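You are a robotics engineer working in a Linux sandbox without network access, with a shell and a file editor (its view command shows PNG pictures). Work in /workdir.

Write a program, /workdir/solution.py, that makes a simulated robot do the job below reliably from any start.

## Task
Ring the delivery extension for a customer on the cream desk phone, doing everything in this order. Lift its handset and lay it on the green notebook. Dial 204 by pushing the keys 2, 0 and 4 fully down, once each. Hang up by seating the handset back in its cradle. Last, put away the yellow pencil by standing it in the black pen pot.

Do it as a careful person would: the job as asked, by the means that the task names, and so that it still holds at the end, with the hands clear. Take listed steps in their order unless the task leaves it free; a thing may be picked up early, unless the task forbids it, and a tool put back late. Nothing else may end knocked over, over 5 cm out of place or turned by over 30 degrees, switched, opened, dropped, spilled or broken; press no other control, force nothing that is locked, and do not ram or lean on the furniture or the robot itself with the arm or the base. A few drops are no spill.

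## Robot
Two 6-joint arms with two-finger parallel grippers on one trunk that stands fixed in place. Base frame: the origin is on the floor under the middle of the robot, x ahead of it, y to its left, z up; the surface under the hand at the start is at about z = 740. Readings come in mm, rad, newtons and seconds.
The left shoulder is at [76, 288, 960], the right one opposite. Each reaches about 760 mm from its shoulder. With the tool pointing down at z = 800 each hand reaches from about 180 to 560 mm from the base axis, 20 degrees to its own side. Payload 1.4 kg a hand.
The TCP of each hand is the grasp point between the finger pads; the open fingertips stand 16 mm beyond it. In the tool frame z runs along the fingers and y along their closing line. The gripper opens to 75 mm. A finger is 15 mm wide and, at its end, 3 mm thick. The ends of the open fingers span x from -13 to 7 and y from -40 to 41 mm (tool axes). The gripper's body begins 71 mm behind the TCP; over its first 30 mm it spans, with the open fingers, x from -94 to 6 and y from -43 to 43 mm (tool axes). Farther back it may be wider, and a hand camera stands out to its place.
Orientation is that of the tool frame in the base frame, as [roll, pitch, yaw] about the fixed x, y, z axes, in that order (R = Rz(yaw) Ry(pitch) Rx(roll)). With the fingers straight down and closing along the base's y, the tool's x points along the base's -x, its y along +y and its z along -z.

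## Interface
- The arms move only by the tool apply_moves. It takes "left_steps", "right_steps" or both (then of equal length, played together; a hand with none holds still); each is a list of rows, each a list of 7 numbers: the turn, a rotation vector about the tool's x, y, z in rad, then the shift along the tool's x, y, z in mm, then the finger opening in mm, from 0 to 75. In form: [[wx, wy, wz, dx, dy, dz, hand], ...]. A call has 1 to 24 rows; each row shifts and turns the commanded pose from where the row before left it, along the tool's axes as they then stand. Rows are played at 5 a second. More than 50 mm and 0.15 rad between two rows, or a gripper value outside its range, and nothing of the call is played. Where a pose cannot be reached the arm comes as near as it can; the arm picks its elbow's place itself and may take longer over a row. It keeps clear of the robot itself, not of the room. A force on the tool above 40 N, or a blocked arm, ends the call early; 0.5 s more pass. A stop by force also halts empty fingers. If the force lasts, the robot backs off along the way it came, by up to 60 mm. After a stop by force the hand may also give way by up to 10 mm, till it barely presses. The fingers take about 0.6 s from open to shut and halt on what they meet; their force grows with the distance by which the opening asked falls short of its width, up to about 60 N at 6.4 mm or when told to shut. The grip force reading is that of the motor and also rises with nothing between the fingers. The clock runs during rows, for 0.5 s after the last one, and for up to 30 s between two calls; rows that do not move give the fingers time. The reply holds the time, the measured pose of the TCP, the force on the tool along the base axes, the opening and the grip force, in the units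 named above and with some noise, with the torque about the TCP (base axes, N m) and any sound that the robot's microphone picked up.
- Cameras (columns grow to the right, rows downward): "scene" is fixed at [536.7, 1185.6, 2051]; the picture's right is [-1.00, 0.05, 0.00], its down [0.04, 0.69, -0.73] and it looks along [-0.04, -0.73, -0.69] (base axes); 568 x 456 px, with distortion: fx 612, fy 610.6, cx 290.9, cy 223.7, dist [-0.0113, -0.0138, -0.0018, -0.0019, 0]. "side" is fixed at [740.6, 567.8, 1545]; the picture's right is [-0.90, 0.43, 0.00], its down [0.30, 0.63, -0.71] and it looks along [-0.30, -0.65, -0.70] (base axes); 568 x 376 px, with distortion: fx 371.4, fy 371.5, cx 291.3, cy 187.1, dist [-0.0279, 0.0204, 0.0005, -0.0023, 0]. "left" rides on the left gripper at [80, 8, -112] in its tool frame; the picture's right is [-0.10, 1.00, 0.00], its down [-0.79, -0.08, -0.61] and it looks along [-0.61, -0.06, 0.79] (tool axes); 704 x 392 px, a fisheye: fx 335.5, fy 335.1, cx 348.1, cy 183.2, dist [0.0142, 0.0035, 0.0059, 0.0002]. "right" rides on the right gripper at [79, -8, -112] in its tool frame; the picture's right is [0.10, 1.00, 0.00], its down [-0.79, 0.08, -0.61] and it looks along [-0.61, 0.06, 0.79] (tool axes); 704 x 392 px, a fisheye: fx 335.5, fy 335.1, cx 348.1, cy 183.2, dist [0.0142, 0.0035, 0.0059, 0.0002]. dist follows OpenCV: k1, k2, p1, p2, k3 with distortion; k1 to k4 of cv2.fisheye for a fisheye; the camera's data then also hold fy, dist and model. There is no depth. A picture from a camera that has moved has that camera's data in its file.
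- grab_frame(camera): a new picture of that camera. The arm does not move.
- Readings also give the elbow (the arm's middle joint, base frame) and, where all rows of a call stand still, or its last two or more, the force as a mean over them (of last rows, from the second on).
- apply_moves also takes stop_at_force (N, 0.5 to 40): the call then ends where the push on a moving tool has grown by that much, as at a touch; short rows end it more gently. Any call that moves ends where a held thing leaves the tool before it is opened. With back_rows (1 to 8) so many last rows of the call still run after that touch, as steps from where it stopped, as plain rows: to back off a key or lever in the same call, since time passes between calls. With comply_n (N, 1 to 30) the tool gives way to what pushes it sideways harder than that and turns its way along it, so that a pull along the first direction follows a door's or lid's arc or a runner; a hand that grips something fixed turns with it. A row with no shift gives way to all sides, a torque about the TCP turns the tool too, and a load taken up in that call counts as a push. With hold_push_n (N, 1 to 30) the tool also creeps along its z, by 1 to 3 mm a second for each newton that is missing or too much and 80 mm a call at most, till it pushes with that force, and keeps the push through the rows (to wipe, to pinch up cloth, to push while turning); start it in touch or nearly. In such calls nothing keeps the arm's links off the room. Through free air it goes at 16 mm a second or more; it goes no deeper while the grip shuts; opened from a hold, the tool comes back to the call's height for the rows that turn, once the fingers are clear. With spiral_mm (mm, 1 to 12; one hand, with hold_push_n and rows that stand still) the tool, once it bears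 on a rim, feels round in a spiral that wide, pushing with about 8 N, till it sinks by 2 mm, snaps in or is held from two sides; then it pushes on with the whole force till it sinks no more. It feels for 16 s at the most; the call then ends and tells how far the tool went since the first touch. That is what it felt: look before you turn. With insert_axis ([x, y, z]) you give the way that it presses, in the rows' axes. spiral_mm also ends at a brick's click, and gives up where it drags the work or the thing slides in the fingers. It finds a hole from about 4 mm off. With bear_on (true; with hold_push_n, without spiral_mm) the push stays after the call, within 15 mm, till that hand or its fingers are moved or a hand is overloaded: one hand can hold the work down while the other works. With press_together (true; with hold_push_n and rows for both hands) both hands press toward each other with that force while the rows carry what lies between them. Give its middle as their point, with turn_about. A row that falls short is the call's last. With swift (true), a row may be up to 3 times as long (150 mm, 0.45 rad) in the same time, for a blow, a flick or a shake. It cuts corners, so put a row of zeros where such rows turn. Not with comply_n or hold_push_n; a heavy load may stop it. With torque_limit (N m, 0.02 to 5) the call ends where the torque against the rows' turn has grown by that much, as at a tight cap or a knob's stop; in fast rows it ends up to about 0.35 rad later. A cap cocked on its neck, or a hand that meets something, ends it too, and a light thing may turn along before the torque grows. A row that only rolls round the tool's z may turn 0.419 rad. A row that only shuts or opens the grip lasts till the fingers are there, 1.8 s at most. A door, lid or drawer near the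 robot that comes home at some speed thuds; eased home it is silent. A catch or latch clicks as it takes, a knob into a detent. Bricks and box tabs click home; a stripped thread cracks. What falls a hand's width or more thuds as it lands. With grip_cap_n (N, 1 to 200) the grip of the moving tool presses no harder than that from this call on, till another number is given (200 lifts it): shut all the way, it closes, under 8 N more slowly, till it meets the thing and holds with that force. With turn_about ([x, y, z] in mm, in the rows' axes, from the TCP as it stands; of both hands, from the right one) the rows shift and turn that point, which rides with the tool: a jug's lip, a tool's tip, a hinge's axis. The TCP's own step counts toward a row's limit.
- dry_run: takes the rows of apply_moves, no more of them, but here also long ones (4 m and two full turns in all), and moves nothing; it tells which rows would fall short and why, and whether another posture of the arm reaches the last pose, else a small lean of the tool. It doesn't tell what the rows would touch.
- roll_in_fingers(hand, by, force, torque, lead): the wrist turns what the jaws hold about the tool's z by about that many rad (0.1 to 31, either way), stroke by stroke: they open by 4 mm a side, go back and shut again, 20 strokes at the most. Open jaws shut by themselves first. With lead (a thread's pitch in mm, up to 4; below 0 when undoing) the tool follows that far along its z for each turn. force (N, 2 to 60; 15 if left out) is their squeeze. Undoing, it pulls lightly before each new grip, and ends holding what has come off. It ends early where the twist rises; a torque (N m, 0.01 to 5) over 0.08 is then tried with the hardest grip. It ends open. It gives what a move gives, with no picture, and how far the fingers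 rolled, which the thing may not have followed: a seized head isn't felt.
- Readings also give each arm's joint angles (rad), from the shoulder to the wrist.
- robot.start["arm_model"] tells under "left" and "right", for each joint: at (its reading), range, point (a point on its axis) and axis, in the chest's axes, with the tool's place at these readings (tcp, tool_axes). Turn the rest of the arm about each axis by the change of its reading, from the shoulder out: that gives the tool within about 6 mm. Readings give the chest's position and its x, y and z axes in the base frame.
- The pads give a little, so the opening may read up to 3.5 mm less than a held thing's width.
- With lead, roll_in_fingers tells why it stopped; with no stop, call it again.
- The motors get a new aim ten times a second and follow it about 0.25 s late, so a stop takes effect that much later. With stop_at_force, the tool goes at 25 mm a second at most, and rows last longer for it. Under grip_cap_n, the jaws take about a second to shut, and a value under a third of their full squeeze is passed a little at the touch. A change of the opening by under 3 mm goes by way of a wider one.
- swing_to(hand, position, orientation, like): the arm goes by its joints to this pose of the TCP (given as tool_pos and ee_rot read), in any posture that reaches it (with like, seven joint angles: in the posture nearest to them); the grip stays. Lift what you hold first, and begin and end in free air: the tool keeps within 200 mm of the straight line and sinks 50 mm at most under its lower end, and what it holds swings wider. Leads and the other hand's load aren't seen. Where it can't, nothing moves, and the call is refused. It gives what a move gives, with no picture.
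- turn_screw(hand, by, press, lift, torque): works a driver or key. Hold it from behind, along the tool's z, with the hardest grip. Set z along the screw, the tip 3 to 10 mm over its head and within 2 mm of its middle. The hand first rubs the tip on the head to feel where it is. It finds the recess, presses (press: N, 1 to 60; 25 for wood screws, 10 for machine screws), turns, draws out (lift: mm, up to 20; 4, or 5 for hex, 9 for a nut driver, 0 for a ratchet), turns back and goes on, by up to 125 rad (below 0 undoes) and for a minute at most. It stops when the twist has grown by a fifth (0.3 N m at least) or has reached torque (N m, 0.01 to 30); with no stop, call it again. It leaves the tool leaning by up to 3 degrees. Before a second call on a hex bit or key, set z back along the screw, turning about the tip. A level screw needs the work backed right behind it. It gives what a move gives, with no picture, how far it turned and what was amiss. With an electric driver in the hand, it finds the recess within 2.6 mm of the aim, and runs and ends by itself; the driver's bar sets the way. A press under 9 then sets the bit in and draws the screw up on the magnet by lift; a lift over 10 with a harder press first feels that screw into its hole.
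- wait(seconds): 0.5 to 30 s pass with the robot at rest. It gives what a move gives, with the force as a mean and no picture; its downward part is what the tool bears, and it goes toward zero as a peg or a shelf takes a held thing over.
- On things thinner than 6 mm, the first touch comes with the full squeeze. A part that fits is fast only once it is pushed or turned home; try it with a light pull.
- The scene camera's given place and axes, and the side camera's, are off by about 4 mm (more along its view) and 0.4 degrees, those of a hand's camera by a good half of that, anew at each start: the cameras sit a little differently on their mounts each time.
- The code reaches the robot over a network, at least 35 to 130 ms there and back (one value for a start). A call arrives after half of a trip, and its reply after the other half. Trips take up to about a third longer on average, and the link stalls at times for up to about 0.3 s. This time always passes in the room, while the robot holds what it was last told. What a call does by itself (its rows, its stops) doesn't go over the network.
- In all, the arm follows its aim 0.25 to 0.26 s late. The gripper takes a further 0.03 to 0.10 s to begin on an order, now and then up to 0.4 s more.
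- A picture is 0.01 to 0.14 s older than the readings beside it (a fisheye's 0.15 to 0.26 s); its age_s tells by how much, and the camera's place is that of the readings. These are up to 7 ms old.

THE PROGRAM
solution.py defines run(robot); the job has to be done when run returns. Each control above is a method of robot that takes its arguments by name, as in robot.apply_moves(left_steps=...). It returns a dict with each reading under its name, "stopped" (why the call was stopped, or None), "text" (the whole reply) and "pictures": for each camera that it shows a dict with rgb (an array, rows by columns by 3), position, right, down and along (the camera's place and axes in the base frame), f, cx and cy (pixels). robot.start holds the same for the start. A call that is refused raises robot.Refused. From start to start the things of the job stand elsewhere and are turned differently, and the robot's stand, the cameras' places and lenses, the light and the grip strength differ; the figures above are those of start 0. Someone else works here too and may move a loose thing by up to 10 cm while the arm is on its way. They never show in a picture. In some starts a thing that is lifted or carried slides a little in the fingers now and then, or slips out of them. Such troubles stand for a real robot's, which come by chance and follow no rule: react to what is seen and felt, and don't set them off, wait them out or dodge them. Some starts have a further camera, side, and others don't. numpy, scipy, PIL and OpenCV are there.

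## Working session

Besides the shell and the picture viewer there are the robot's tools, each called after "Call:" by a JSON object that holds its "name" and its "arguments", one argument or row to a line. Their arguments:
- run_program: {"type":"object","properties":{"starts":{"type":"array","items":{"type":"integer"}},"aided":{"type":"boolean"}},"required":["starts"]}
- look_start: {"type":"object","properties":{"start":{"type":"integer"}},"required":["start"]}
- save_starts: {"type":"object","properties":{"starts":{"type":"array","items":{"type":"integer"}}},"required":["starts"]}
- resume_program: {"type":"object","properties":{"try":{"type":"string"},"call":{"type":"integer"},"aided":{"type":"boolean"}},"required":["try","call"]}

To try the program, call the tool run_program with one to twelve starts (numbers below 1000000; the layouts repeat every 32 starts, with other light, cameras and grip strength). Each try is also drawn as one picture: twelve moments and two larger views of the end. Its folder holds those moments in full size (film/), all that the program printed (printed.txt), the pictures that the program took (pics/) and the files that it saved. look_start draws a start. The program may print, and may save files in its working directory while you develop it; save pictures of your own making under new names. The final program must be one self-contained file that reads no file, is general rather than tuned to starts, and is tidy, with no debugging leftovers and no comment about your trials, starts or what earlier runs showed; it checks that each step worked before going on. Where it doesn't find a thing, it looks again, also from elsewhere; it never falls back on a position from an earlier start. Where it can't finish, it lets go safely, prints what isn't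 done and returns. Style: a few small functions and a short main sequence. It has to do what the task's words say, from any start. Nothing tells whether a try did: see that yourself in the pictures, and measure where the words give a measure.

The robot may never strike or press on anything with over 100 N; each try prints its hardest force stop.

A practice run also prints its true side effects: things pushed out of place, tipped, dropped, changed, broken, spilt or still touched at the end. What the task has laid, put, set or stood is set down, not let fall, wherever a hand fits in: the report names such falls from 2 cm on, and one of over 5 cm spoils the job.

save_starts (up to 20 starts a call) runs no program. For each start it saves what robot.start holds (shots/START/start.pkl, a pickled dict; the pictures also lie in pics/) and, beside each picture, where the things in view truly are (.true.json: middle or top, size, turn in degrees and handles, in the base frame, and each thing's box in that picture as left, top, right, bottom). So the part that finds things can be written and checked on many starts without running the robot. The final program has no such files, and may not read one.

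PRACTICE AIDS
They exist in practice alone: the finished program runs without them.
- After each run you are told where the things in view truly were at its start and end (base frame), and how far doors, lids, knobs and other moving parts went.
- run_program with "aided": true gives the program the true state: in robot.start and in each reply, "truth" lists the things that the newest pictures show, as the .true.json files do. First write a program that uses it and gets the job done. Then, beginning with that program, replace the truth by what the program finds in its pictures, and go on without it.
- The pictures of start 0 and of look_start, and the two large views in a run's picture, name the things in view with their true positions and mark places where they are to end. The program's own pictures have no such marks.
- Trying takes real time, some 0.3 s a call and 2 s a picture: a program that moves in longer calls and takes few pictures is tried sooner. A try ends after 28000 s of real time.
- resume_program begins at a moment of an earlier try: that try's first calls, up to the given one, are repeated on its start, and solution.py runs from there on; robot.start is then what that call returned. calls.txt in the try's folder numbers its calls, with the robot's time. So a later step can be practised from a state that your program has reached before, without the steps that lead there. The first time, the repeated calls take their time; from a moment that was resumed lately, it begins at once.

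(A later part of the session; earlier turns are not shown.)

View /workdir/dev/g.png

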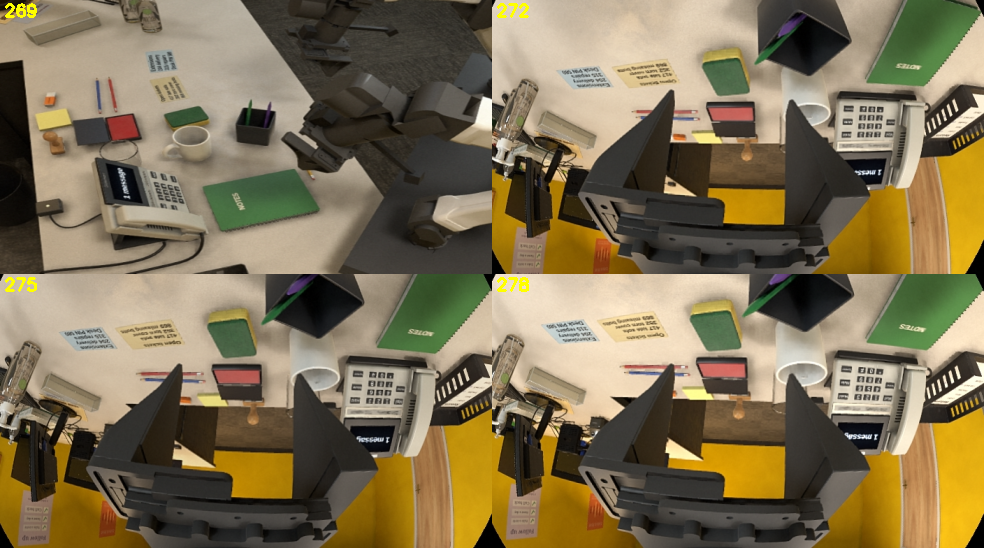

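```bash
cd /workdir; for t in "yellow pencil" "pen pot" "green notebook"; do for k in inspect near over; do grep -h "\] $k $t" runs/0{1[4-9],2,3,40}*/debug.txt 2>/dev/null | awk '{print $5}' | sort -n | awk -v t="$k $t" '{a[NR]=$1} END{if(NR){printf "%s n=%d:",t,NR; for(i=1;i<=12&&i<=NR;i++)printf " %s",a[i]; print " ... med",a[int(NR/2)+1]}}'; done; done; grep "\] inspect yellow pencil 0\.[0-6]\|\] inspect pen pot 0\.[0-6]" runs/0{1[4-9],2,3,40}*/debug.txt | cut -c6-150
```

```text
inspect yellow pencil n=90: 0.3 0.3 0.3 0.68 0.7 0.78 0.83 0.83 0.84 0.84 0.84 0.84 ... med 0.87
near yellow pencil n=168: 0.51 0.51 0.54 0.55 0.56 0.57 0.57 0.6 0.62 0.63 0.63 0.64 ... med 0.71
inspect pen pot n=195: 0.32 0.36 0.37 0.4 0.41 0.43 0.44 0.44 0.44 0.44 0.44 0.44 ... med 0.57
over pen pot n=72: 0.32 0.33 0.45 0.54 0.55 0.56 0.58 0.58 0.59 0.59 0.6 0.6 ... med 0.66
inspect green notebook n=204: 0.41 0.41 0.42 0.43 0.54 0.54 0.55 0.55 0.59 0.69 0.69 0.7 ... med 0.94
016_start109/debug.txt:[288] inspect pen pot 0.69 ([431.0, -255.0], 15) ([434.0, -252.0, 787.0], 109.0, 0)
016_start111/debug.txt:[288] inspect pen pot 0.6 ([472.0, -376.0], 28) ([475.0, -366.0, 787.0], 31.0, 0)
016_start113/debug.txt:[525] inspect pen pot 0.69 ([418.0, -277.0], 20) ([422.0, -272.0, 787.0], -57.0, 0)
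017_start116/debug.txt:[233] inspect pen pot 0.69 ([405.0, -363.0], 50) ([409.0, -359.0, 787.0], -38.0, 0)
017_start117/debug.txt:[249] inspect pen pot 0.67 ([432.0, -237.0], 72) ([434.0, -232.0, 787.0], 72.0, 0)
017_start118/debug.txt:[241] inspect pen pot 0.68 ([433.0, -221.0], 60) ([435.0, -219.0, 787.0], 152.0, 0)
018_start151/debug.txt:[282] inspect pen pot 0.65 ([496.0, -286.0], 30) None
018_start183/debug.txt:[228] inspect pen pot 0.67 ([498.0, -287.0], 28) None
019_start122/debug.txt:[364] inspect pen pot 0.52 ([492.0, -155.0], 28) ([491.0, -153.0, 787.0], -152.0, 0)
019_start122/debug.txt:[367] inspect pen pot 0.54 ([490.0, -153.0], 25) ([491.0, -153.0, 787.0], -152.0, 0)
019_start122/debug.txt:[370] inspect pen pot 0.56 ([490.0, -153.0], 25) ([491.0, -153.0, 787.0], -152.0, 0)
019_start123/debug.txt:[343] inspect pen pot 0.58 ([431.0, -213.0], 18) ([432.0, -211.0, 787.0], -72.0, 0)
019_start124/debug.txt:[415] inspect pen pot 0.54 ([422.0, -205.0], 12) ([421.0, -197.0, 787.0], 12.0, 0)
019_start124/debug.txt:[418] inspect pen pot 0.54 ([422.0, -203.0], 15) ([421.0, -197.0, 787.0], 12.0, 0)
019_start124/debug.txt:[421] inspect pen pot 0.54 ([422.0, -203.0], 15) ([421.0, -197.0, 787.0], 12.0, 0)
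019_start124/debug.txt:[425] inspect pen pot 0.5 ([420.0, -202.0], 15) ([421.0, -197.0, 787.0], 12.0, 0)
019_start124/debug.txt:[428] inspect pen pot 0.5 ([420.0, -204.0], 15) ([421.0, -197.0, 787.0], 12.0, 0)
019_start124/debug.txt:[431] inspect pen pot 0.53 ([422.0, -206.0], 15) ([421.0, -197.0, 787.0], 12.0, 0)
019_start124/debug.txt:[437] inspect pen pot 0.55 ([421.0, -205.0], 12) ([421.0, -197.0, 787.0], 12.0, 0)
019_start124/debug.txt:[440] inspect pen pot 0.53 ([421.0, -203.0], 15) ([421.0, -197.0, 787.0], 12.0, 0)
019_start124/debug.txt:[443] inspect pen pot 0.53 ([421.0, -203.0], 15) ([421.0, -197.0, 787.0], 12.0, 0)
019_start124/debug.txt:[449] inspect pen pot 0.44 ([173.0, 53.0], 0) ([421.0, -197.0, 787.0], 12.0, 0)
019_start124/debug.txt:[452] inspect pen pot 0.61 ([-39.0, -53.0], 0) ([421.0, -197.0, 787.0], 12.0, 0)
019_start124/debug.txt:[455] inspect pen pot 0.45 ([-7.0, -167.0], 30) ([421.0, -197.0, 787.0], 12.0, 0)
019_start124/debug.txt:[461] inspect pen pot 0.55 ([421.0, -205.0], 12) ([421.0, -197.0, 787.0], 12.0, 0)
019_start124/debug.txt:[464] inspect pen pot 0.53 ([421.0, -203.0], 15) ([421.0, -197.0, 787.0], 12.0, 0)
019_start124/debug.txt:[467] inspect pen pot 0.54 ([421.0, -203.0], 15) ([421.0, -197.0, 787.0], 12.0, 0)
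019_start124/debug.txt:[473] inspect pen pot 0.53 ([422.0, -203.0], 15) ([421.0, -197.0, 787.0], 12.0, 0)
019_start124/debug.txt:[476] inspect pen pot 0.53 ([422.0, -205.0], 15) ([421.0, -197.0, 787.0], 12.0, 0)
019_start124/debug.txt:[479] inspect pen pot 0.53 ([422.0, -205.0], 15) ([421.0, -197.0, 787.0], 12.0, 0)
019_start124/debug.txt:[485] inspect pen pot 0.4 ([175.0, 51.0], 0) ([421.0, -197.0, 787.0], 12.0, 0)
019_start124/debug.txt:[488] inspect pen pot 0.6 ([-37.0, -49.0], 0) ([421.0, -197.0, 787.0], 12.0, 0)
019_start124/debug.txt:[491] inspect pen pot 0.45 ([-13.0, -165.0], 28) ([421.0, -197.0, 787.0], 12.0, 0)
019_start125/debug.txt:[367] inspect pen pot 0.46 ([517.0, -208.0], 80) ([516.0, -204.0, 787.0], -98.0, 0)
019_start125/debug.txt:[370] inspect pen pot 0.45 ([517.0, -206.0], 82) ([516.0, -204.0, 787.0], -98.0, 0)
019_start125/debug.txt:[373] inspect pen pot 0.46 ([515.0, -206.0], 80) ([516.0, -204.0, 787.0], -98.0, 0)
019_start125/debug.txt:[377] inspect pen pot 0.47 ([516.0, -205.0], 80) ([516.0, -204.0, 787.0], -98.0, 0)
019_start125/debug.txt:[380] inspect pen pot 0.46 ([516.0, -205.0], 80) ([516.0, -204.0, 787.0], -98.0, 0)
019_start125/debug.txt:[383] inspect pen pot 0.46 ([516.0, -205.0], 82) ([516.0, -204.0, 787.0], -98.0, 0)
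019_start125/debug.txt:[389] inspect pen pot 0.44 ([517.0, -208.0], 80) ([516.0, -204.0, 787.0], -98.0, 0)
019_start125/debug.txt:[392] inspect pen pot 0.47 ([517.0, -208.0], 80) ([516.0, -204.0, 787.0], -98.0, 0)
019_start125/debug.txt:[395] inspect pen pot 0.46 ([517.0, -208.0], 80) ([516.0, -204.0, 787.0], -98.0, 0)
019_start125/debug.txt:[401] inspect pen pot 0.44 ([517.0, -207.0], 82) ([516.0, -204.0, 787.0], -98.0, 0)
019_start125/debug.txt:[404] inspect pen pot 0.47 ([515.0, -205.0], 80) ([516.0, -204.0, 787.0], -98.0, 0)
019_start125/debug.txt:[407] inspect pen pot 0.47 ([517.0, -205.0], 80) ([516.0, -204.0, 787.0], -98.0, 0)
019_start125/debug.txt:[413] inspect pen pot 0.44 ([516.0, -206.0], 80) ([516.0, -204.0, 787.0], -98.0, 0)
019_start125/debug.txt:[416] inspect pen pot 0.46 ([516.0, -206.0], 80) ([516.0, -204.0, 787.0], -98.0, 0)
019_start125/debug.txt:[419] inspect pen pot 0.46 ([516.0, -206.0], 80) ([516.0, -204.0, 787.0], -98.0, 0)
019_start125/debug.txt:[425] inspect pen pot 0.56 ([241.0, 53.0], 72) ([516.0, -204.0, 787.0], -98.0, 0)
019_start125/debug.txt:[428] inspect pen pot 0.41 ([213.0, -57.0], 12) ([516.0, -204.0, 787.0], -98.0, 0)
019_start125/debug.txt:[431] inspect pen pot 0.32 ([207.0, -55.0], 58) ([516.0, -204.0, 787.0], -98.0, 0)
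019_start125/debug.txt:[437] inspect pen pot 0.44 ([516.0, -208.0], 80) ([516.0, -204.0, 787.0], -98.0, 0)
019_start125/debug.txt:[440] inspect pen pot 0.45 ([516.0, -206.0], 82) ([516.0, -204.0, 787.0], -98.0, 0)
019_start125/debug.txt:[443] inspect pen pot 0.46 ([516.0, -206.0], 80) ([516.0, -204.0, 787.0], -98.0, 0)
019_start126/debug.txt:[348] inspect pen pot 0.52 ([482.0, -271.0], 0) ([481.0, -269.0, 787.0], 84.0, 0)
019_start126/debug.txt:[351] inspect pen pot 0.52 ([482.0, -269.0], 0) ([481.0, -269.0, 787.0], 84.0, 0)
019_start126/debug.txt:[354] inspect pen pot 0.51 ([482.0, -271.0], 85) ([481.0, -269.0, 787.0], 84.0, 0)
019_start126/debug.txt:[358] inspect pen pot 0.51 ([482.0, -270.0], 85) ([481.0, -269.0, 787.0], 84.0, 0)
019_start126/debug.txt:[361] inspect pen pot 0.52 ([482.0, -272.0], 82) ([481.0, -269.0, 787.0], 84.0, 0)
019_start126/debug.txt:[364] inspect pen pot 0.52 ([482.0, -274.0], 82) ([481.0, -269.0, 787.0], 84.0, 0)
019_start126/debug.txt:[370] inspect pen pot 0.5 ([480.0, -272.0], 2) ([481.0, -269.0, 787.0], 84.0, 0)
019_start126/debug.txt:[373] inspect pen pot 0.5 ([482.0, -270.0], 85) ([481.0, -269.0, 787.0], 84.0, 0)
019_start126/debug.txt:[376] inspect pen pot 0.52 ([480.0, -268.0], 2) ([481.0, -269.0, 787.0], 84.0, 0)
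019_start126/debug.txt:[382] inspect pen pot 0.52 ([482.0, -273.0], 82) ([481.0, -269.0, 787.0], 84.0, 0)
019_start126/debug.txt:[385] inspect pen pot 0.52 ([482.0, -273.0], 85) ([481.0, -269.0, 787.0], 84.0, 0)
019_start126/debug.txt:[388] inspect pen pot 0.52 ([480.0, -271.0], 2) ([481.0, -269.0, 787.0], 84.0, 0)
019_start126/debug.txt:[394] inspect pen pot 0.51 ([204.0, -219.0], 60) ([481.0, -269.0, 787.0], 84.0, 0)
019_start126/debug.txt:[397] inspect pen pot 0.44 ([180.0, -211.0], 88) ([481.0, -269.0, 787.0], 84.0, 0)
019_start126/debug.txt:[400] inspect pen pot 0.45 ([178.0, -203.0], 88) ([481.0, -269.0, 787.0], 84.0, 0)
019_start126/debug.txt:[406] inspect pen pot 0.52 ([238.0, 18.0], 70) ([481.0, -269.0, 787.0], 84.0, 0)
019_start126/debug.txt:[409] inspect pen pot 0.69 ([220.0, -114.0], 63) ([481.0, -269.0, 787.0], 84.0, 0)
019_start126/debug.txt:[412] inspect pen pot 0.57 ([214.0, -208.0], 53) ([481.0, -269.0, 787.0], 84.0, 0)
019_start126/debug.txt:[418] inspect pen pot 0.54 ([481.0, -270.0], 0) ([481.0, -269.0, 787.0], 84.0, 0)
019_start126/debug.txt:[421] inspect pen pot 0.51 ([481.0, -272.0], 85) ([481.0, -269.0, 787.0], 84.0, 0)
019_start126/debug.txt:[424] inspect pen pot 0.51 ([483.0, -272.0], 85) ([481.0, -269.0, 787.0], 84.0, 0)
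019_start132/debug.txt:[322] inspect pen pot 0.69 ([480.0, -295.0], 20) ([480.0, -290.0, 787.0], -154.0, 0)
019_start132/debug.txt:[386] inspect pen pot 0.46 ([484.0, -297.0], 18) ([480.0, -290.0, 787.0], -154.0, 0)
019_start132/debug.txt:[389] inspect pen pot 0.46 ([484.0, -299.0], 12) ([480.0, -290.0, 787.0], -154.0, 0)
019_start132/debug.txt:[392] inspect pen pot 0.45 ([482.0, -301.0], 12) ([480.0, -290.0, 787.0], -154.0, 0)
019_start132/debug.txt:[396] inspect pen pot 0.45 ([483.0, -297.0], 22) ([480.0, -290.0, 787.0], -154.0, 0)
019_start132/debug.txt:[399] inspect pen pot 0.45 ([483.0, -297.0], 22) ([480.0, -290.0, 787.0], -154.0, 0)
019_start132/debug.txt:[402] inspect pen pot 0.45 ([483.0, -297.0], 12) ([480.0, -290.0, 787.0], -154.0, 0)
019_start132/debug.txt:[408] inspect pen pot 0.45 ([482.0, -298.0], 22) ([480.0, -290.0, 787.0], -154.0, 0)
019_start132/debug.txt:[411] inspect pen pot 0.45 ([482.0, -296.0], 22) ([480.0, -290.0, 787.0], -154.0, 0)
019_start132/debug.txt:[414] inspect pen pot 0.44 ([482.0, -296.0], 22) ([480.0, -290.0, 787.0], -154.0, 0)
019_start132/debug.txt:[420] inspect pen pot 0.44 ([205.0, -126.0], 2) ([480.0, -290.0, 787.0], -154.0, 0)
019_start132/debug.txt:[423] inspect pen pot 0.36 ([287.0, 80.0], 85) ([480.0, -290.0, 787.0], -154.0, 0)
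019_start132/debug.txt:[426] inspect pen pot 0.48 ([219.0, -72.0], 15) ([480.0, -290.0, 787.0], -154.0, 0)
019_start132/debug.txt:[432] inspect pen pot 0.49 ([123.0, -461.0], 32) ([480.0, -290.0, 787.0], -154.0, 0)
019_start132/debug.txt:[435] inspect pen pot 0.55 ([333.0, -301.0], 0) ([480.0, -290.0, 787.0], -154.0, 0)
019_start132/debug.txt:[438] inspect pen pot 0.49 ([431.0, -301.0], 15) ([480.0, -290.0, 787.0], -154.0, 0)
019_start132/debug.txt:[444] inspect pen pot 0.5 ([432.0, -301.0], 15) ([480.0, -290.0, 787.0], -154.0, 0)
019_start132/debug.txt:[447] inspect pen pot 0.49 ([430.0, -301.0], 18) ([480.0, -290.0, 787.0], -154.0, 0)
019_start132/debug.txt:[450] inspect pen pot 0.49 ([430.0, -303.0], 12) ([480.0, -290.0, 787.0], -154.0, 0)
019_start132/debug.txt:[456] inspect pen pot 0.5 ([429.0, -301.0], 18) ([480.0, -290.0, 787.0], -154.0, 0)
019_start132/debug.txt:[459] inspect pen pot 0.51 ([431.0, -299.0], 20) ([480.0, -290.0, 787.0], -154.0, 0)
019_start132/debug.txt:[462] inspect pen pot 0.51 ([429.0, -299.0], 20) ([480.0, -290.0, 787.0], -154.0, 0)
020_start127/debug.txt:[323] inspect yellow pencil 0.3 ([654.0, -413.0], 0) ([350.0, -141.0, 743.0], 180.0, 90)
020_start127/debug.txt:[374] inspect yellow pencil 0.3 ([682.0, -291.0], 0) ([352.0, -137.0, 743.0], -180.0, 90)
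020_start127/debug.txt:[443] inspect yellow pencil 0.3 ([682.0, -293.0], 0) ([350.0, -137.0, 743.0], 179.0, 90)
020_start129/debug.txt:[464] inspect pen pot 0.65 ([399.0, -231.0], 85) ([409.0, -221.0, 779.0], -178.0, 90)
020_start129/debug.txt:[467] inspect pen pot 0.53 ([183.0, -125.0], 82) ([409.0, -221.0, 779.0], -178.0, 90)
020_start129/debug.txt:[471] inspect pen pot 0.37 ([415.0, -247.0], 10) ([409.0, -221.0, 779.0], -178.0, 90)
020_start129/debug.txt:[474] inspect pen pot 0.43 ([193.0, -97.0], 72) ([409.0, -221.0, 779.0], -178.0, 90)
020_start129/debug.txt:[480] inspect pen pot 0.52 ([185.0, -116.0], 82) ([409.0, -221.0, 779.0], -178.0, 90)
020_start129/debug.txt:[486] inspect pen pot 0.54 ([159.0, 389.0], 0) ([409.0, -221.0, 779.0], -178.0, 90)
020_start129/debug.txt:[492] inspect pen pot 0.68 ([185.0, 383.0], 88) ([409.0, -221.0, 779.0], -178.0, 90)
020_start129/debug.txt:[498] inspect pen pot 0.48 ([400.0, -232.0], 85) ([409.0, -221.0, 779.0], -178.0, 90)
020_start129/debug.txt:[501] inspect pen pot 0.51 ([184.0, -110.0], 82) ([409.0, -221.0, 779.0], -178.0, 90)
020_start129/debug.txt:[507] inspect pen pot 0.54 ([171.0, 389.0], 0) ([409.0, -221.0, 779.0], -178.0, 90)
020_start131/debug.txt:[339] inspect pen pot 0.63 ([368.0, -206.0], 80) ([368.0, -202.0, 787.0], -8.0, 0)
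020_start131/debug.txt:[344] inspect yellow pencil 0.68 ([350.0, -46.0], 90) ([350.0, -41.0, 743.0], -180.0, 90)
020_start131/debug.txt:[447] inspect pen pot 0.57 ([-11.0, 386.0], 0) ([371.0, -179.0, 779.0], 23.0, 90)
020_start131/debug.txt:[451] inspect pen pot 0.66 ([147.0, -403.0], 0) ([371.0, -179.0, 779.0], 23.0, 90)
020_start131/debug.txt:[457] inspect pen pot 0.68 ([361.0, -187.0], 12) ([371.0, -179.0, 779.0], 23.0, 90)
020_start133/debug.txt:[308] inspect pen pot 0.69 ([417.0, -161.0], 20) ([421.0, -159.0, 787.0], 21.0, 0)
020_start133/debug.txt:[415] inspect pen pot 0.51 ([188.0, -100.0], 80) ([407.0, -179.0, 779.0], 155.0, 90)
020_start133/debug.txt:[419] inspect pen pot 0.52 ([189.0, -97.0], 80) ([407.0, -179.0, 779.0], 155.0, 90)
020_start133/debug.txt:[425] inspect pen pot 0.47 ([189.0, -1.0], 0) ([407.0, -179.0, 779.0], 155.0, 90)
020_start133/debug.txt:[431] inspect pen pot 0.51 ([185.0, -91.0], 82) ([407.0, -179.0, 779.0], 155.0, 90)
020_start133/debug.txt:[437] inspect pen pot 0.47 ([395.0, -195.0], 65) ([407.0, -179.0, 779.0], 155.0, 90)
020_start133/debug.txt:[440] inspect pen pot 0.49 ([183.0, 15.0], 0) ([407.0, -179.0, 779.0], 155.0, 90)
```

```bash
cd /workdir && cat src/e_things.py && cat build.sh
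```

```text
# ---------------------------------------------------------------- things on the desk
# A thing's frame sits on the desk under its middle, with x along its length.

Thing = namedtuple("Thing", "name length width heights tint least_score")


def greenness(rgb):
    r, g, b = np.moveaxis(rgb, -1, 0)
    return np.clip((g - np.maximum(r, b)) / (g + 0.05) / 0.16 - 0.2, 0, 1)


def yellowness(rgb):
    r, g, b = np.moveaxis(rgb, -1, 0)
    return np.clip((np.minimum(r, g) - b - 0.6 * np.maximum(0, r - 1.5 * g)) / (r + 0.15) / 0.22 - 0.15, 0, 1)


def darkness(rgb):
    return np.clip((0.55 - rgb.mean(axis=-1)) / 0.2, 0, 1)


NOTEBOOK = Thing("green notebook", 210, 155, [13], greenness, 0.4)
PENCIL = Thing("yellow pencil", 164, 8, [4], yellowness, 0.55)
POT = Thing("pen pot", 78, 78, [0, 45, 92], darkness, 0.55)


def plan_view(view, image, x, y, height):
    """An image as it lies on a level plane over the desk."""
    return view.read(image, view.project(np.dstack([x, y, 0 * x + DESK + height])))


def balanced(view):
    """The picture's colours as fractions of the desk's."""
    x, y = np.mgrid[280:680:8, -450:450:8]
    colours = plan_view(view, view.rgb, x, y, 0).reshape(-1, 3)
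    colours = colours[np.isfinite(colours[:, 0])]
    if len(colours) < 50:
        return view.rgb / 200
    return view.rgb / np.median(colours[colours.sum(axis=1) >= np.percentile(colours.sum(axis=1), 60)], axis=0)


def mean_over(image, weights):
    return cv2.filter2D(image, -1, weights / weights.sum(), borderType=cv2.BORDER_CONSTANT)


def spot(view, thing, near, half=(250, 250), cell=2):
    """Where a view best shows a thing, in a field round a pose: how well (0 to 1), and its pose."""
    x, y = np.meshgrid(*(np.arange(m - h, m + h, cell) for m, h in zip(near[:2, 3], half)), indexing="ij")
    tint = thing.tint(balanced(view))
    shape = np.fmin.reduce([plan_view(view, tint, x, y, height) for height in thing.heights])
    unseen, shape = np.float32(np.isnan(shape)), np.float32(np.nan_to_num(shape))
    shape = ndimage.white_tophat(shape, int((1.4 * thing.width + 12) / cell))
    radius = int(np.hypot(thing.length, thing.width) / 2 + 25) // cell
    a, b = np.mgrid[-radius:radius + 1, -radius:radius + 1] * cell
    best = (0, near)
    for yaw in np.radians(np.arange(0, 180, 2.5)):
        outside = np.maximum(abs(a * np.cos(yaw) + b * np.sin(yaw)) - thing.length / 2,
                             abs(b * np.cos(yaw) - a * np.sin(yaw)) - thing.width / 2)
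        inside = np.clip(0.5 - outside / cell, 0, 1)
        rim = np.clip(1 - abs(outside - 9) / 9, 0, 1)
        scores = (mean_over(shape + 0.3 * unseen, inside) - mean_over(shape, rim)) * (x > DESK_FRONT)
        at = np.unravel_index(scores.argmax(), scores.shape)
        if scores[at] > best[0]:
            best = (scores[at], shift(x[at], y[at], DESK) @ turn("z", np.degrees(yaw)))
    return best


def overviews(arm):
    """Views of the desk, one after the other: from the fixed cameras, then from the hand."""
    for camera in ("scene", "side"):
        if camera in arm.robot.start["pictures"]:
            yield View(arm.robot.grab_frame(camera=camera)["pictures"][camera])
    for x, y in [(400, 0.4), (400, -0.2), (400, 1.1), (560, 0.7), (560, 0)]:
        yield arm.look_down(np.array([x, y * arm.shoulder[1], DESK]), 440)


def inspect(arm, thing, guess):
    """Looks down on a thing from close by. Returns its pose, or None."""
    for _ in range(3):
        score, pose = spot(arm.look_down(guess[:3, 3]), thing, guess)
        DEBUG_THING("inspect", thing, score, pose)
        if score < 0.35:
            return None
        if score > thing.least_score and gap(pose, guess)[0] < 45:
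            return pose
        guess = pose
    return None


def find(arm, thing):
    arm.rise()
    arm.grip(75)
    for view in overviews(arm):
        score, guess = spot(view, thing, shift(450, 0.6 * arm.shoulder[1], DESK), (270, 400), 3)
        DEBUG_THING("overview", thing, score, guess)
        if score > 0.28 and (pose := inspect(arm, thing, guess)) is not None:
            return pose
    raise Unfinished(f"the {thing.name} was not found")


#!/bin/sh
# build.sh [final | extra.py]
cd /workdir
if [ "$1" = final ]; then
  cat src/0_head.py src/a_geom.py src/b_view.py src/c_arm.py src/d_phone.py src/e_things.py src/e2_handset.py src/f_steps.py | grep -v '^ *@\?DEBUG' > solution.py
else
  cat src/0_head.py src/a_geom.py src/b_view.py src/c_arm.py src/d_phone.py src/e_things.py src/e2_handset.py src/dbg.py src/f_steps.py $1 > solution.py
fi
python3 -c "import ast;ast.parse(open('/workdir/solution.py').read())"; wc -l solution.py
```

```bash
cd /workdir && cat src/f_steps.py
```

```text
# ---------------------------------------------------------------- moving the handset
# A grasp is the tool's pose in the handset's frame.

GRASPS = [hand_pose([along, 0, height], 0, pitch) for pitch, along, height in
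          [(75, 0, 27), (65, 0, 27), (65, -15, 27), (60, -15, 27), (60, -27, 27), (60, -34, 32)]]
ODD_GRASPS = [shift(along, 0, 27 + abs(lean) / 5) @ turn("x", lean) @ hand_pose([0, 0, 0], 0, pitch)
              for lean in (0, 12, -12, 24, -24, 35, -35)
              for pitch, along in [(75, 0), (90, 0), (60, -15), (105, 15), (60, -35), (120, 35)]]


def choose(arms, options):
    """The first arm that reaches all the poses of one of its options, and that option; else the nearest miss."""
    misses = []
    for arm in arms:
        if arm.phone is None:
            find_phone(arm)
        for option, poses in options(arm):
            misses.append((max(arm.solve(T)[1] for T in poses), arm, option))
            if misses[-1][0] < 0.5:
                DEBUG("chose", arm.side, len(misses))
                return arm, option
        arm.park()
    miss, arm, option = min(misses, key=lambda entry: entry[0], default=(np.inf, None, None))
    DEBUG("nearest miss", miss, arm and arm.side)
    if miss > 10:
        raise Unfinished("neither arm reaches")
    return arm, option


def resting_pose(arm, notebook, *grasps):
    """The handset lengthwise on the notebook, turned as little as may be; None if out of reach."""
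    natural, top = heading(-arm.phone[:3, 2]) - 10, notebook @ shift(0, 0, NOTEBOOK.heights[0])
    poses = [(top @ turn("z", end + skew), skew) for end in (0, 180) for skew in range(-24, 25, 4)]
    poses.sort(key=lambda p: abs((heading(p[0][:3, 0]) - natural + 180) % 360 - 180) + abs(p[1]) ** 2 / 30)
    return next((T for T, _ in poses if arm.reaches(*(shift(h * UP) @ T @ g for g in grasps for h in (0, 45)))), None)


def handset_options(arm):
    notebook = find(arm, NOTEBOOK)
    close_in(arm, [CRADLE @ GRASPS[0] @ shift(0, 0, -130)])
    for grasp in GRASPS:
        if resting_pose(arm, notebook, grasp) is not None:
            yield grasp, [arm.phone @ CRADLE @ shift(0, 0, -4) @ grasp]


def in_cradle(job):
    """Looks closely at the cradle. Tells whether the handset is in it, and notes how far it is off its seat."""
    arm = job.arm
    try:
        view = close_in(arm, [CRADLE @ job.grasp @ shift(0, 0, -80)])
    except Unfinished:
        return False  # a fallen handset may hide the keys
    seat = arm.phone @ CRADLE
    fits = [fit_handset(view, seat @ shift(along, 0, 0), (0.01, 0.01, 1, 8, 4, 0.01)) for along in (0, 32)]
    score, seen = max(fits, key=lambda fit: fit[0])
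    along = (inv(seat) @ seen)[0, 3]
    job.seated, job.display = score > 0.5 and abs(along - 1) < 2.5, read_display(arm, view)
    job.seat = CRADLE @ shift(along * (score > 0.5 and along > 5), 0, 0)
    rough = fit_handset(view, arm.phone @ job.seat, (2, 3, 3, 8, 6, 4))[0]
    DEBUG("seated?", job.seated, score, along, "rough", rough, [round(fit[0], 2) for fit in fits])
    DEBUG_HANDSET("seat", score, seat)
    arm.move(seat @ job.grasp @ shift(0, 0, -130))
    return max(score, rough) > 0.5


def on_notebook(job):
    """Looks down on where the handset should lie. Tells whether it does, with both ends on the notebook."""
    view = job.arm.look_down(job.handset[:3, 3])
    green, notebook = spot(view, NOTEBOOK, job.notebook)
    flat = shift(*job.handset[:2, 3], DESK + NOTEBOOK.heights[0]) @ turn("z", heading(job.handset[:3, 0]))
    score, seen = fit_handset(view, flat, (1, 1, 4, 8, 8, 0.3))
    DEBUG_THING("under", NOTEBOOK, green, notebook)
    DEBUG_HANDSET("on notebook?", score, seen)
    ends = abs(apply(inv(notebook) @ seen, [(-85, 0, 0), (85, 0, 0)])).max(axis=0)
    if green < 0.35 or score < 0.55 or ends[0] > NOTEBOOK.length / 2 or ends[1] > NOTEBOOK.width / 2 - 10:
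        return False
    job.handset = seen if np.any(np.array(gap(seen, flat)) > [13, 5]) else flat
    return True


def locate_handset(job):
    """Looks where the handset was last, and then all round. Notes its pose and what it lies on."""
    arm, job.seated = job.arm, False
    arm.grip(64)
    if gap(job.handset, arm.phone @ CRADLE)[0] < 130 and in_cradle(job):
        job.place, job.handset = "cradle", arm.phone @ job.seat
        return
    arm.rise(230)
    if not (found := on_notebook(job)):
        job.handset = search_handset(arm, job.handset)
        found = on_notebook(job)
    job.place = "notebook" if found and arm.reaches(job.handset @ job.grasp, within=10) else "astray"
    DEBUG("place", job.place)


def take_from_cradle(job):
    arm, grasp = job.arm, job.seat @ job.grasp
    arm.move(arm.phone @ grasp @ shift(0, 0, -130))
    close_in(arm, [grasp @ shift(0, 0, -back) for back in (80, 35)])
    arm.settle(arm.phone @ grasp, step=12)
    see_phone(arm)
    DEBUG("at grasp", (inv(arm.phone @ CRADLE) @ arm.pose() @ inv(job.grasp))[:3, 3])
    arm.settle(arm.phone @ grasp, step=12)
    arm.take(36, 50, apply(inv(job.grasp), HANDSET_BOX))
    DEBUG_HELD(arm, job.grasp)
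    free = arm.phone @ job.seat @ shift(10, 0, 10) @ job.grasp
    arm.move(free, 6)
    arm.move(shift(45 * UP) @ free, 12)
    DEBUG_HELD(arm, job.grasp)


def take_from_desk(job):
    arm = job.arm
    if job.place == "astray":
        job.held_by = next((grasp for grasp in ODD_GRASPS if arm.reaches(job.handset @ grasp)), None)
        DEBUG("odd grasp", job.held_by is not None and job.held_by[:3, 2:].T.round(2).tolist())
        if job.held_by is None:
            raise Unfinished("the handset lies out of reach")
    arm.grip(72)
    for back in (150, 70):
        arm.settle(job.handset @ job.held_by @ shift(0, 0, -back), 2.5)
        score, seen = fit_handset(arm.look(), job.handset, (1, 3, 4, 2, 8, 5))
        DEBUG_HANDSET("near", score, seen)
        if score < (0.5 if back > 100 else 0.35) or abs((inv(job.handset) @ seen)[1, 3]) > 15:
            raise Lost
        if job.place == "astray":
            job.handset = seen
    arm.settle(job.handset @ job.held_by, step=15)
    arm.take(36, 54, apply(inv(job.held_by), HANDSET_BOX))
    DEBUG_HELD(arm, job.held_by)
    arm.move(shift(70 * UP) @ arm.pose(), 15)


def put_on_notebook(job):
    """Lowers the handset until the notebook bears it."""
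    arm = job.arm
    if (rest := resting_pose(arm, job.notebook, job.grasp, job.held_by)) is None:
        raise Unfinished("the notebook is out of reach")
    arm.move(shift(80 * UP) @ rest @ job.held_by, 25)
    arm.settle(shift(45 * UP) @ rest @ job.held_by, 3, 20)
    DEBUG_HELD(arm, job.held_by)
    arm.touch(shift(25 * UP) @ rest @ job.held_by, -UP, 48)
    DEBUG("touch", (arm.pose() - rest @ job.held_by)[:3, 3])
    arm.move(arm.pose())
    DEBUG_HELD(arm, job.held_by)


def lower_into_cradle(job):
    """Lowers the handset a little too far up the cradle. Tells whether it has gone down between the walls."""
    arm, aside = job.arm, 3
    for _ in range(4):
        close_in(arm, [CRADLE @ shift(13, aside, 50) @ job.held_by])
        job.held_by = see_hold(arm, job.held_by)
        if gap(job.held_by, job.grasp)[1] > 9:
            break
        close_in(arm, [CRADLE @ shift(13, aside, 24) @ job.held_by])
        DEBUG_HELD(arm, job.held_by)
        arm.touch(arm.phone @ CRADLE @ shift(13, aside, 17) @ job.held_by, -arm.phone[:3, 2], 32)
        see_phone(arm)
        _, off, height = (inv(arm.phone @ CRADLE) @ arm.pose() @ inv(job.held_by))[:3, 3]
        DEBUG("touch", (inv(arm.phone @ CRADLE) @ arm.pose() @ inv(job.held_by))[:3, 3], "yaw", aside)
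        if height < 6:
            return True
        aside = np.clip(aside - off, -5, 8)
    arm.move(arm.phone @ CRADLE @ shift(18, 0, 80) @ job.held_by, 15)
    return False


def put_in_cradle(job):
    """Lowers the handset into the cradle and slides it down to its stop; else lays it down for a new grasp."""
    arm = job.arm
    arm.move(arm.phone @ CRADLE @ shift(18, 0, 80) @ job.held_by, 25)
    if not lower_into_cradle(job):
        return put_on_notebook(job)
    up_the_face, start = arm.phone[:3, 1], shift(1.5 * arm.phone[:3, 2]) @ arm.pose()
    arm.move(start)
    arm.touch(shift(-4 * up_the_face) @ start, -up_the_face, 22)
    DEBUG("slide", (inv(arm.phone @ CRADLE) @ arm.pose() @ inv(job.held_by))[:3, 3])
    arm.move(arm.pose())
    DEBUG_HELD(arm, job.held_by)


def carry_handset(job, put):
    """Takes the handset from where it lies and puts it down, and then sees what has become of it."""
    arm, job.held_by = job.arm, job.grasp
    with suppress(Lost):
        take_from_cradle(job) if job.place == "cradle" else take_from_desk(job)
        put(job)
    arm.grip(64)
    job.handset = arm.pose() @ inv(job.held_by)
    DEBUG("let go at", job.handset[:3, 3])
    arm.move(arm.pose() @ shift(0, 0, -60), 15)
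    locate_handset(job)


def lay_handset(job):
    for _ in range(5):
        if job.place == "notebook":
            return
        job.notebook = find(job.arm, NOTEBOOK)
        job.arm.grip(64)
        carry_handset(job, put_on_notebook)
    raise Unfinished("the handset would not stay on the notebook")


def hang_up(job):
    """Seats the handset, until it lies at its stop and the display no longer shows the call."""
    call = job.display
    locate_handset(job)
    for _ in range(4):
        lay_handset(job)
        carry_handset(job, put_in_cradle)
        DEBUG("display", likeness(call, job.display))
        if job.seated and digits_shown(job.display) > 0 and not likeness(call, job.display) > 0.5:
            return
    raise Unfinished("the handset would not sit in its cradle")


# ---------------------------------------------------------------- dialling

NUMBER = "204"


def pointer_for(arm, key):
    """The tool's pose with its shut tip on a key, in the phone's frame; None if out of reach.

    It is the steepest that the arm reaches, so that the wrist stays above the things on the desk."""
    side = np.sign(arm.shoulder[1])
    for lean, yaw in product(range(20, -16, -5), (12, 20)):
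        pointer = (shift(*KEYS[key], 0) @ turn("y", -side * yaw) @ hand_pose([0, 0, 0], 90, 90 + lean, -side * 90)
                   @ shift(4 - TIP[0], 0, -TIP[2]))
        if arm.reaches(arm.phone @ shift(0, 0, -14) @ pointer, arm.phone @ shift(0, 0, 25) @ pointer):
            return pointer
    return None


def keypad_options(arm):
    pointers = [pointer_for(arm, key) for key in NUMBER]
    if all(pointer is not None for pointer in pointers):
        yield pointers, [arm.phone @ pointer for pointer in pointers]


def press_key(arm, pointer):
    """Pushes a key until it clicks and on to its stop, and lets go of it at once, so that it cannot bounce."""
    arm.move(arm.phone @ shift(0, 0, 13) @ pointer)
    since_click = 0
    for lag in arm.creep(arm.phone @ shift(0, 0, 7) @ pointer, -arm.phone[:3, 2], 28, 1.3):
        since_click += since_click > 0 or "click" in arm.readings["text"]
        if lag > (3.5 if since_click > 3 else 10):
            break
    DEBUG(" push", since_click, lag, (inv(arm.phone) @ arm.pose() - pointer)[:3, 3])
    arm.withdraw(shift(arm.phone[:3, :3] @ [0, 12, 25]) @ arm.pose())
    arm.move(arm.phone @ shift(0, 15, 35) @ pointer)


def key_in(job, arm, pointer, digits):
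    """Presses a key if the display shows so many digits. Tells whether it then shows one more."""
    for presses in range(4):
        job.display = read_display(arm, close_in(arm, [shift(0, 0, 20) @ pointer]))
        shown = digits_shown(job.display)
        if shown != digits or presses == 3:
            return presses > 0 and shown == digits + 1
        press_key(arm, pointer)


def dial(job):
    """Dials the number. Tells whether the call went through."""
    job.arm.park()
    arm, pointers = choose(job.arms[::-1], keypad_options)
    arm.grip(0)
    arm.move(arm.phone @ shift(0, 30, 100) @ pointers[0])
    close_in(arm, [shift(0, 10, 55) @ pointers[0]])
    answered = all(key_in(job, arm, pointer, digits) for digits, pointer in enumerate(pointers))
    arm.move(arm.phone @ shift(0, 30, 100) @ pointers[-1])
    arm.park()
    return answered


# ---------------------------------------------------------------- the pencil
# It is taken near one end; `pinch` is the tool's pose in a frame at the other end, with x along the pencil.

PINCHES = [shift(147, 0, 0) @ hand_pose([0, 0, 0], yaw, pitch) @ shift(-corner, 0, -16)
           for yaw, pitch, corner in [(0, 112, -5), (0, 105, -5), (0, 98, -5), (0, 90, -5), (180, 57, 7)]]


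def standing(pot, yaw, height, lean=0):
    """The pencil's frame when it stands over the pot's middle."""
    return shift(pot[:3, 3] + height * UP) @ turn("z", yaw) @ turn("y", lean - 90) @ shift(0, 0, -3.5)


def clearance(tool, pot):
    """How far the open gripper stays from the pot and the pens that lean out of it."""
    points = apply(inv(pot) @ tool, np.vstack([*finger_corners(34), BODY]))
    aside = abs(points[:, :2]).max(axis=1)
    return min(np.maximum(aside - 39, points[:, 2] - 95).min(), np.maximum(aside - 58, points[:, 2] - 128).min() + 4)


def pot_yaw(arm, pot, pinch):
    """The direction from which the arm can stand the pencil in the pot, or None."""
    for yaw in arm.bearing(pot[:3, 3]) + np.array([0, 30, -30, 60, -60, 90, -90, 120, -120]):
        if arm.reaches(*(standing(pot, yaw, height, lean) @ pinch for height, lean in [(-5, 0), (0, 12), (140, 0)])):
            return yaw
    return None


def pencil_options(arm, pencil, pot):
    for room, pinch, end in product((12, 3), PINCHES, (0, 180)):
        grasp = turn("z", end) @ shift(-91, 0, 0) @ pinch
        if clearance(pencil @ grasp, pot) > room and pot_yaw(arm, pot, pinch) is not None:
            yield (grasp, pinch), [pencil @ grasp, pencil @ shift(0, 0, 35) @ grasp]


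def take_pencil(arm, pencil, grasp):
    """Comes down over the pencil, seeing it anew, feels for the desk and pinches it."""
    arm.grip(34)
    arm.move(pencil @ shift(0, 0, 200) @ grasp)
    for height in (130, 45):
        arm.settle(pencil @ shift(0, 0, height) @ grasp, 2.5)
        score, seen = spot(arm.look(), PENCIL, pencil)
        DEBUG_THING("near", PENCIL, score, seen)
        if score < 0.45 or gap(seen, pencil)[0] > 35 or abs(seen[:3, 0] @ pencil[:3, 0]) < 0.95:
            raise Lost
        pencil = seen if seen[:3, 0] @ pencil[:3, 0] > 0 else seen @ turn("z", 180)
    arm.settle(pencil @ shift(0, 0, 24) @ grasp, 1.5, 15)
    arm.touch(pencil @ shift(0, 0, 16) @ grasp, -UP, 40)
    DEBUG("touch", (inv(pencil) @ arm.pose() @ inv(grasp))[:3, 3])
    arm.move(arm.pose())
    arm.take(2.5, 11)
    arm.move(shift(35 * UP) @ arm.pose(), 12)


def put_in_pot(arm, pot, pinch):
    """Stands the pencil on the pot's floor, and leans it toward a wall before letting go."""
    DEBUG_HELD(arm, pinch, "pencil")
    arm.rise(160)
    tool = arm.pose()
    arm.move(shift(pot[:3, 3] + 230 * UP - apply(tool @ inv(pinch), [100, 0, 0])) @ tool)
    last, (score, pot) = pot, spot(arm.look(), POT, pot, (110, 110))
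    DEBUG_THING("over", POT, score, pot)
    DEBUG_HELD(arm, pinch, "pencil")
    if score < 0.4 or gap(pot, last)[0] > 30 or (yaw := pot_yaw(arm, pot, pinch)) is None:
        raise Lost
    arm.settle(standing(pot, yaw, 150) @ pinch, 3, 25)
    arm.settle(standing(pot, yaw, 110) @ pinch, 2, 15)
    DEBUG_HELD(arm, pinch, "pencil")
    arm.settle(standing(pot, yaw, 45) @ pinch, 2, 10)
    arm.touch(standing(pot, yaw, 22) @ pinch, -UP, 36)
    DEBUG("touch", (arm.pose() @ inv(pinch))[:3, 3])
    upright = shift(UP) @ arm.pose()
    foot = shift((upright @ inv(pinch))[:3, 3]) @ frame(pot[:3, :3])
    leans = [foot @ turn(axis, angle) @ inv(foot) @ upright for axis in "xy" for angle in (19, -19)]
    leans.sort(key=lambda T: -T[:3, 3] @ upright[:3, 2])
    arm.settle(next((T for T in leans if arm.reaches(T)), upright), 3, 10)
    DEBUG_HELD(arm, pinch, "pencil")
    arm.grip(34)
    arm.move(shift(50 * UP) @ arm.pose() @ shift(0, 0, -70), 15)


def pencil_in_pot(arm, pot):
    """Looks into the pot's mouth for the pencil's yellow."""
    arm.grip(75)
    view = arm.look_down(pot[:3, 3] + POT.heights[-1] * UP, 330)
    score, pot = spot(view, POT, pot)
    x, y, _ = np.moveaxis(apply(pot, np.mgrid[-32:33, -32:33, 0:1].T[0]), -1, 0)
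    yellow = np.nan_to_num(plan_view(view, yellowness(balanced(view)), x, y, POT.heights[-1])).mean()
    DEBUG("in pot?", score, yellow)
    DEBUG_TRUTH("stowed", "pencil")
    return score > POT.least_score and yellow > 0.03


def stow_pencil(job):
    job.arm.park()
    arms = sorted(job.arms[::-1], key=lambda arm: arm.phone is None)
    for _ in range(5):
        pot, pencil = find(arms[0], POT), find(arms[0], PENCIL)
        arm, (grasp, pinch) = choose(arms, lambda arm: pencil_options(arm, pencil, pot))
        DEBUG("pinch", pinch[:3, 2], "clear", clearance(pencil @ grasp, pot))
        with suppress(Lost):
            take_pencil(arm, pencil, grasp)
            put_in_pot(arm, pot, pinch)
        with suppress(Lost):
            arm.put_back()
        if pencil_in_pot(arm, pot):
            return
        arm.park()
    raise Unfinished("the pencil would not go into the pot")


# ---------------------------------------------------------------- the job

def get_ready(job):
    """Aligns the hands' cameras, finds the phone, and picks the arm and the grasp for the handset."""
    for arm in job.arms[::-1]:
        arm.park()
    for arm in job.arms:
        arm.align_camera()
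        arm.park()
    job.arm, job.grasp = choose(job.arms, handset_options)
    job.place, job.seat, job.handset = "cradle", CRADLE, job.arm.phone @ CRADLE


def ring(job):
    """Dials; after a wrong digit it hangs up and begins again."""
    for _ in range(2):
        if dial(job):
            return
        hang_up(job)
        lay_handset(job)
    if not dial(job):
        hang_up(job)
        raise Unfinished("the call did not go through")


STEPS = [("get ready", get_ready), ("lay the handset on the notebook", lay_handset), (f"dial {NUMBER}", ring),
         ("hang up", hang_up), ("stand the pencil in the pot", stow_pencil)]


@DEBUG_RUN
def run(robot):
    readings = dict(robot.start)
    job = SimpleNamespace(arms=[Arm(robot, side, readings) for side in ("left", "right")], display=None)
    for i, (_, step) in enumerate(STEPS):
        try:
            DEBUG("=====", step.__name__)
            step(job)
        except (Unfinished, robot.Refused) as reason:
            print(f"Not done: {', '.join(name for name, _ in STEPS[i:])} ({reason}).")
            break
    for arm in job.arms:
        with suppress(Lost, robot.Refused):
            if arm.held:
                arm.put_back()
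            arm.park()
```

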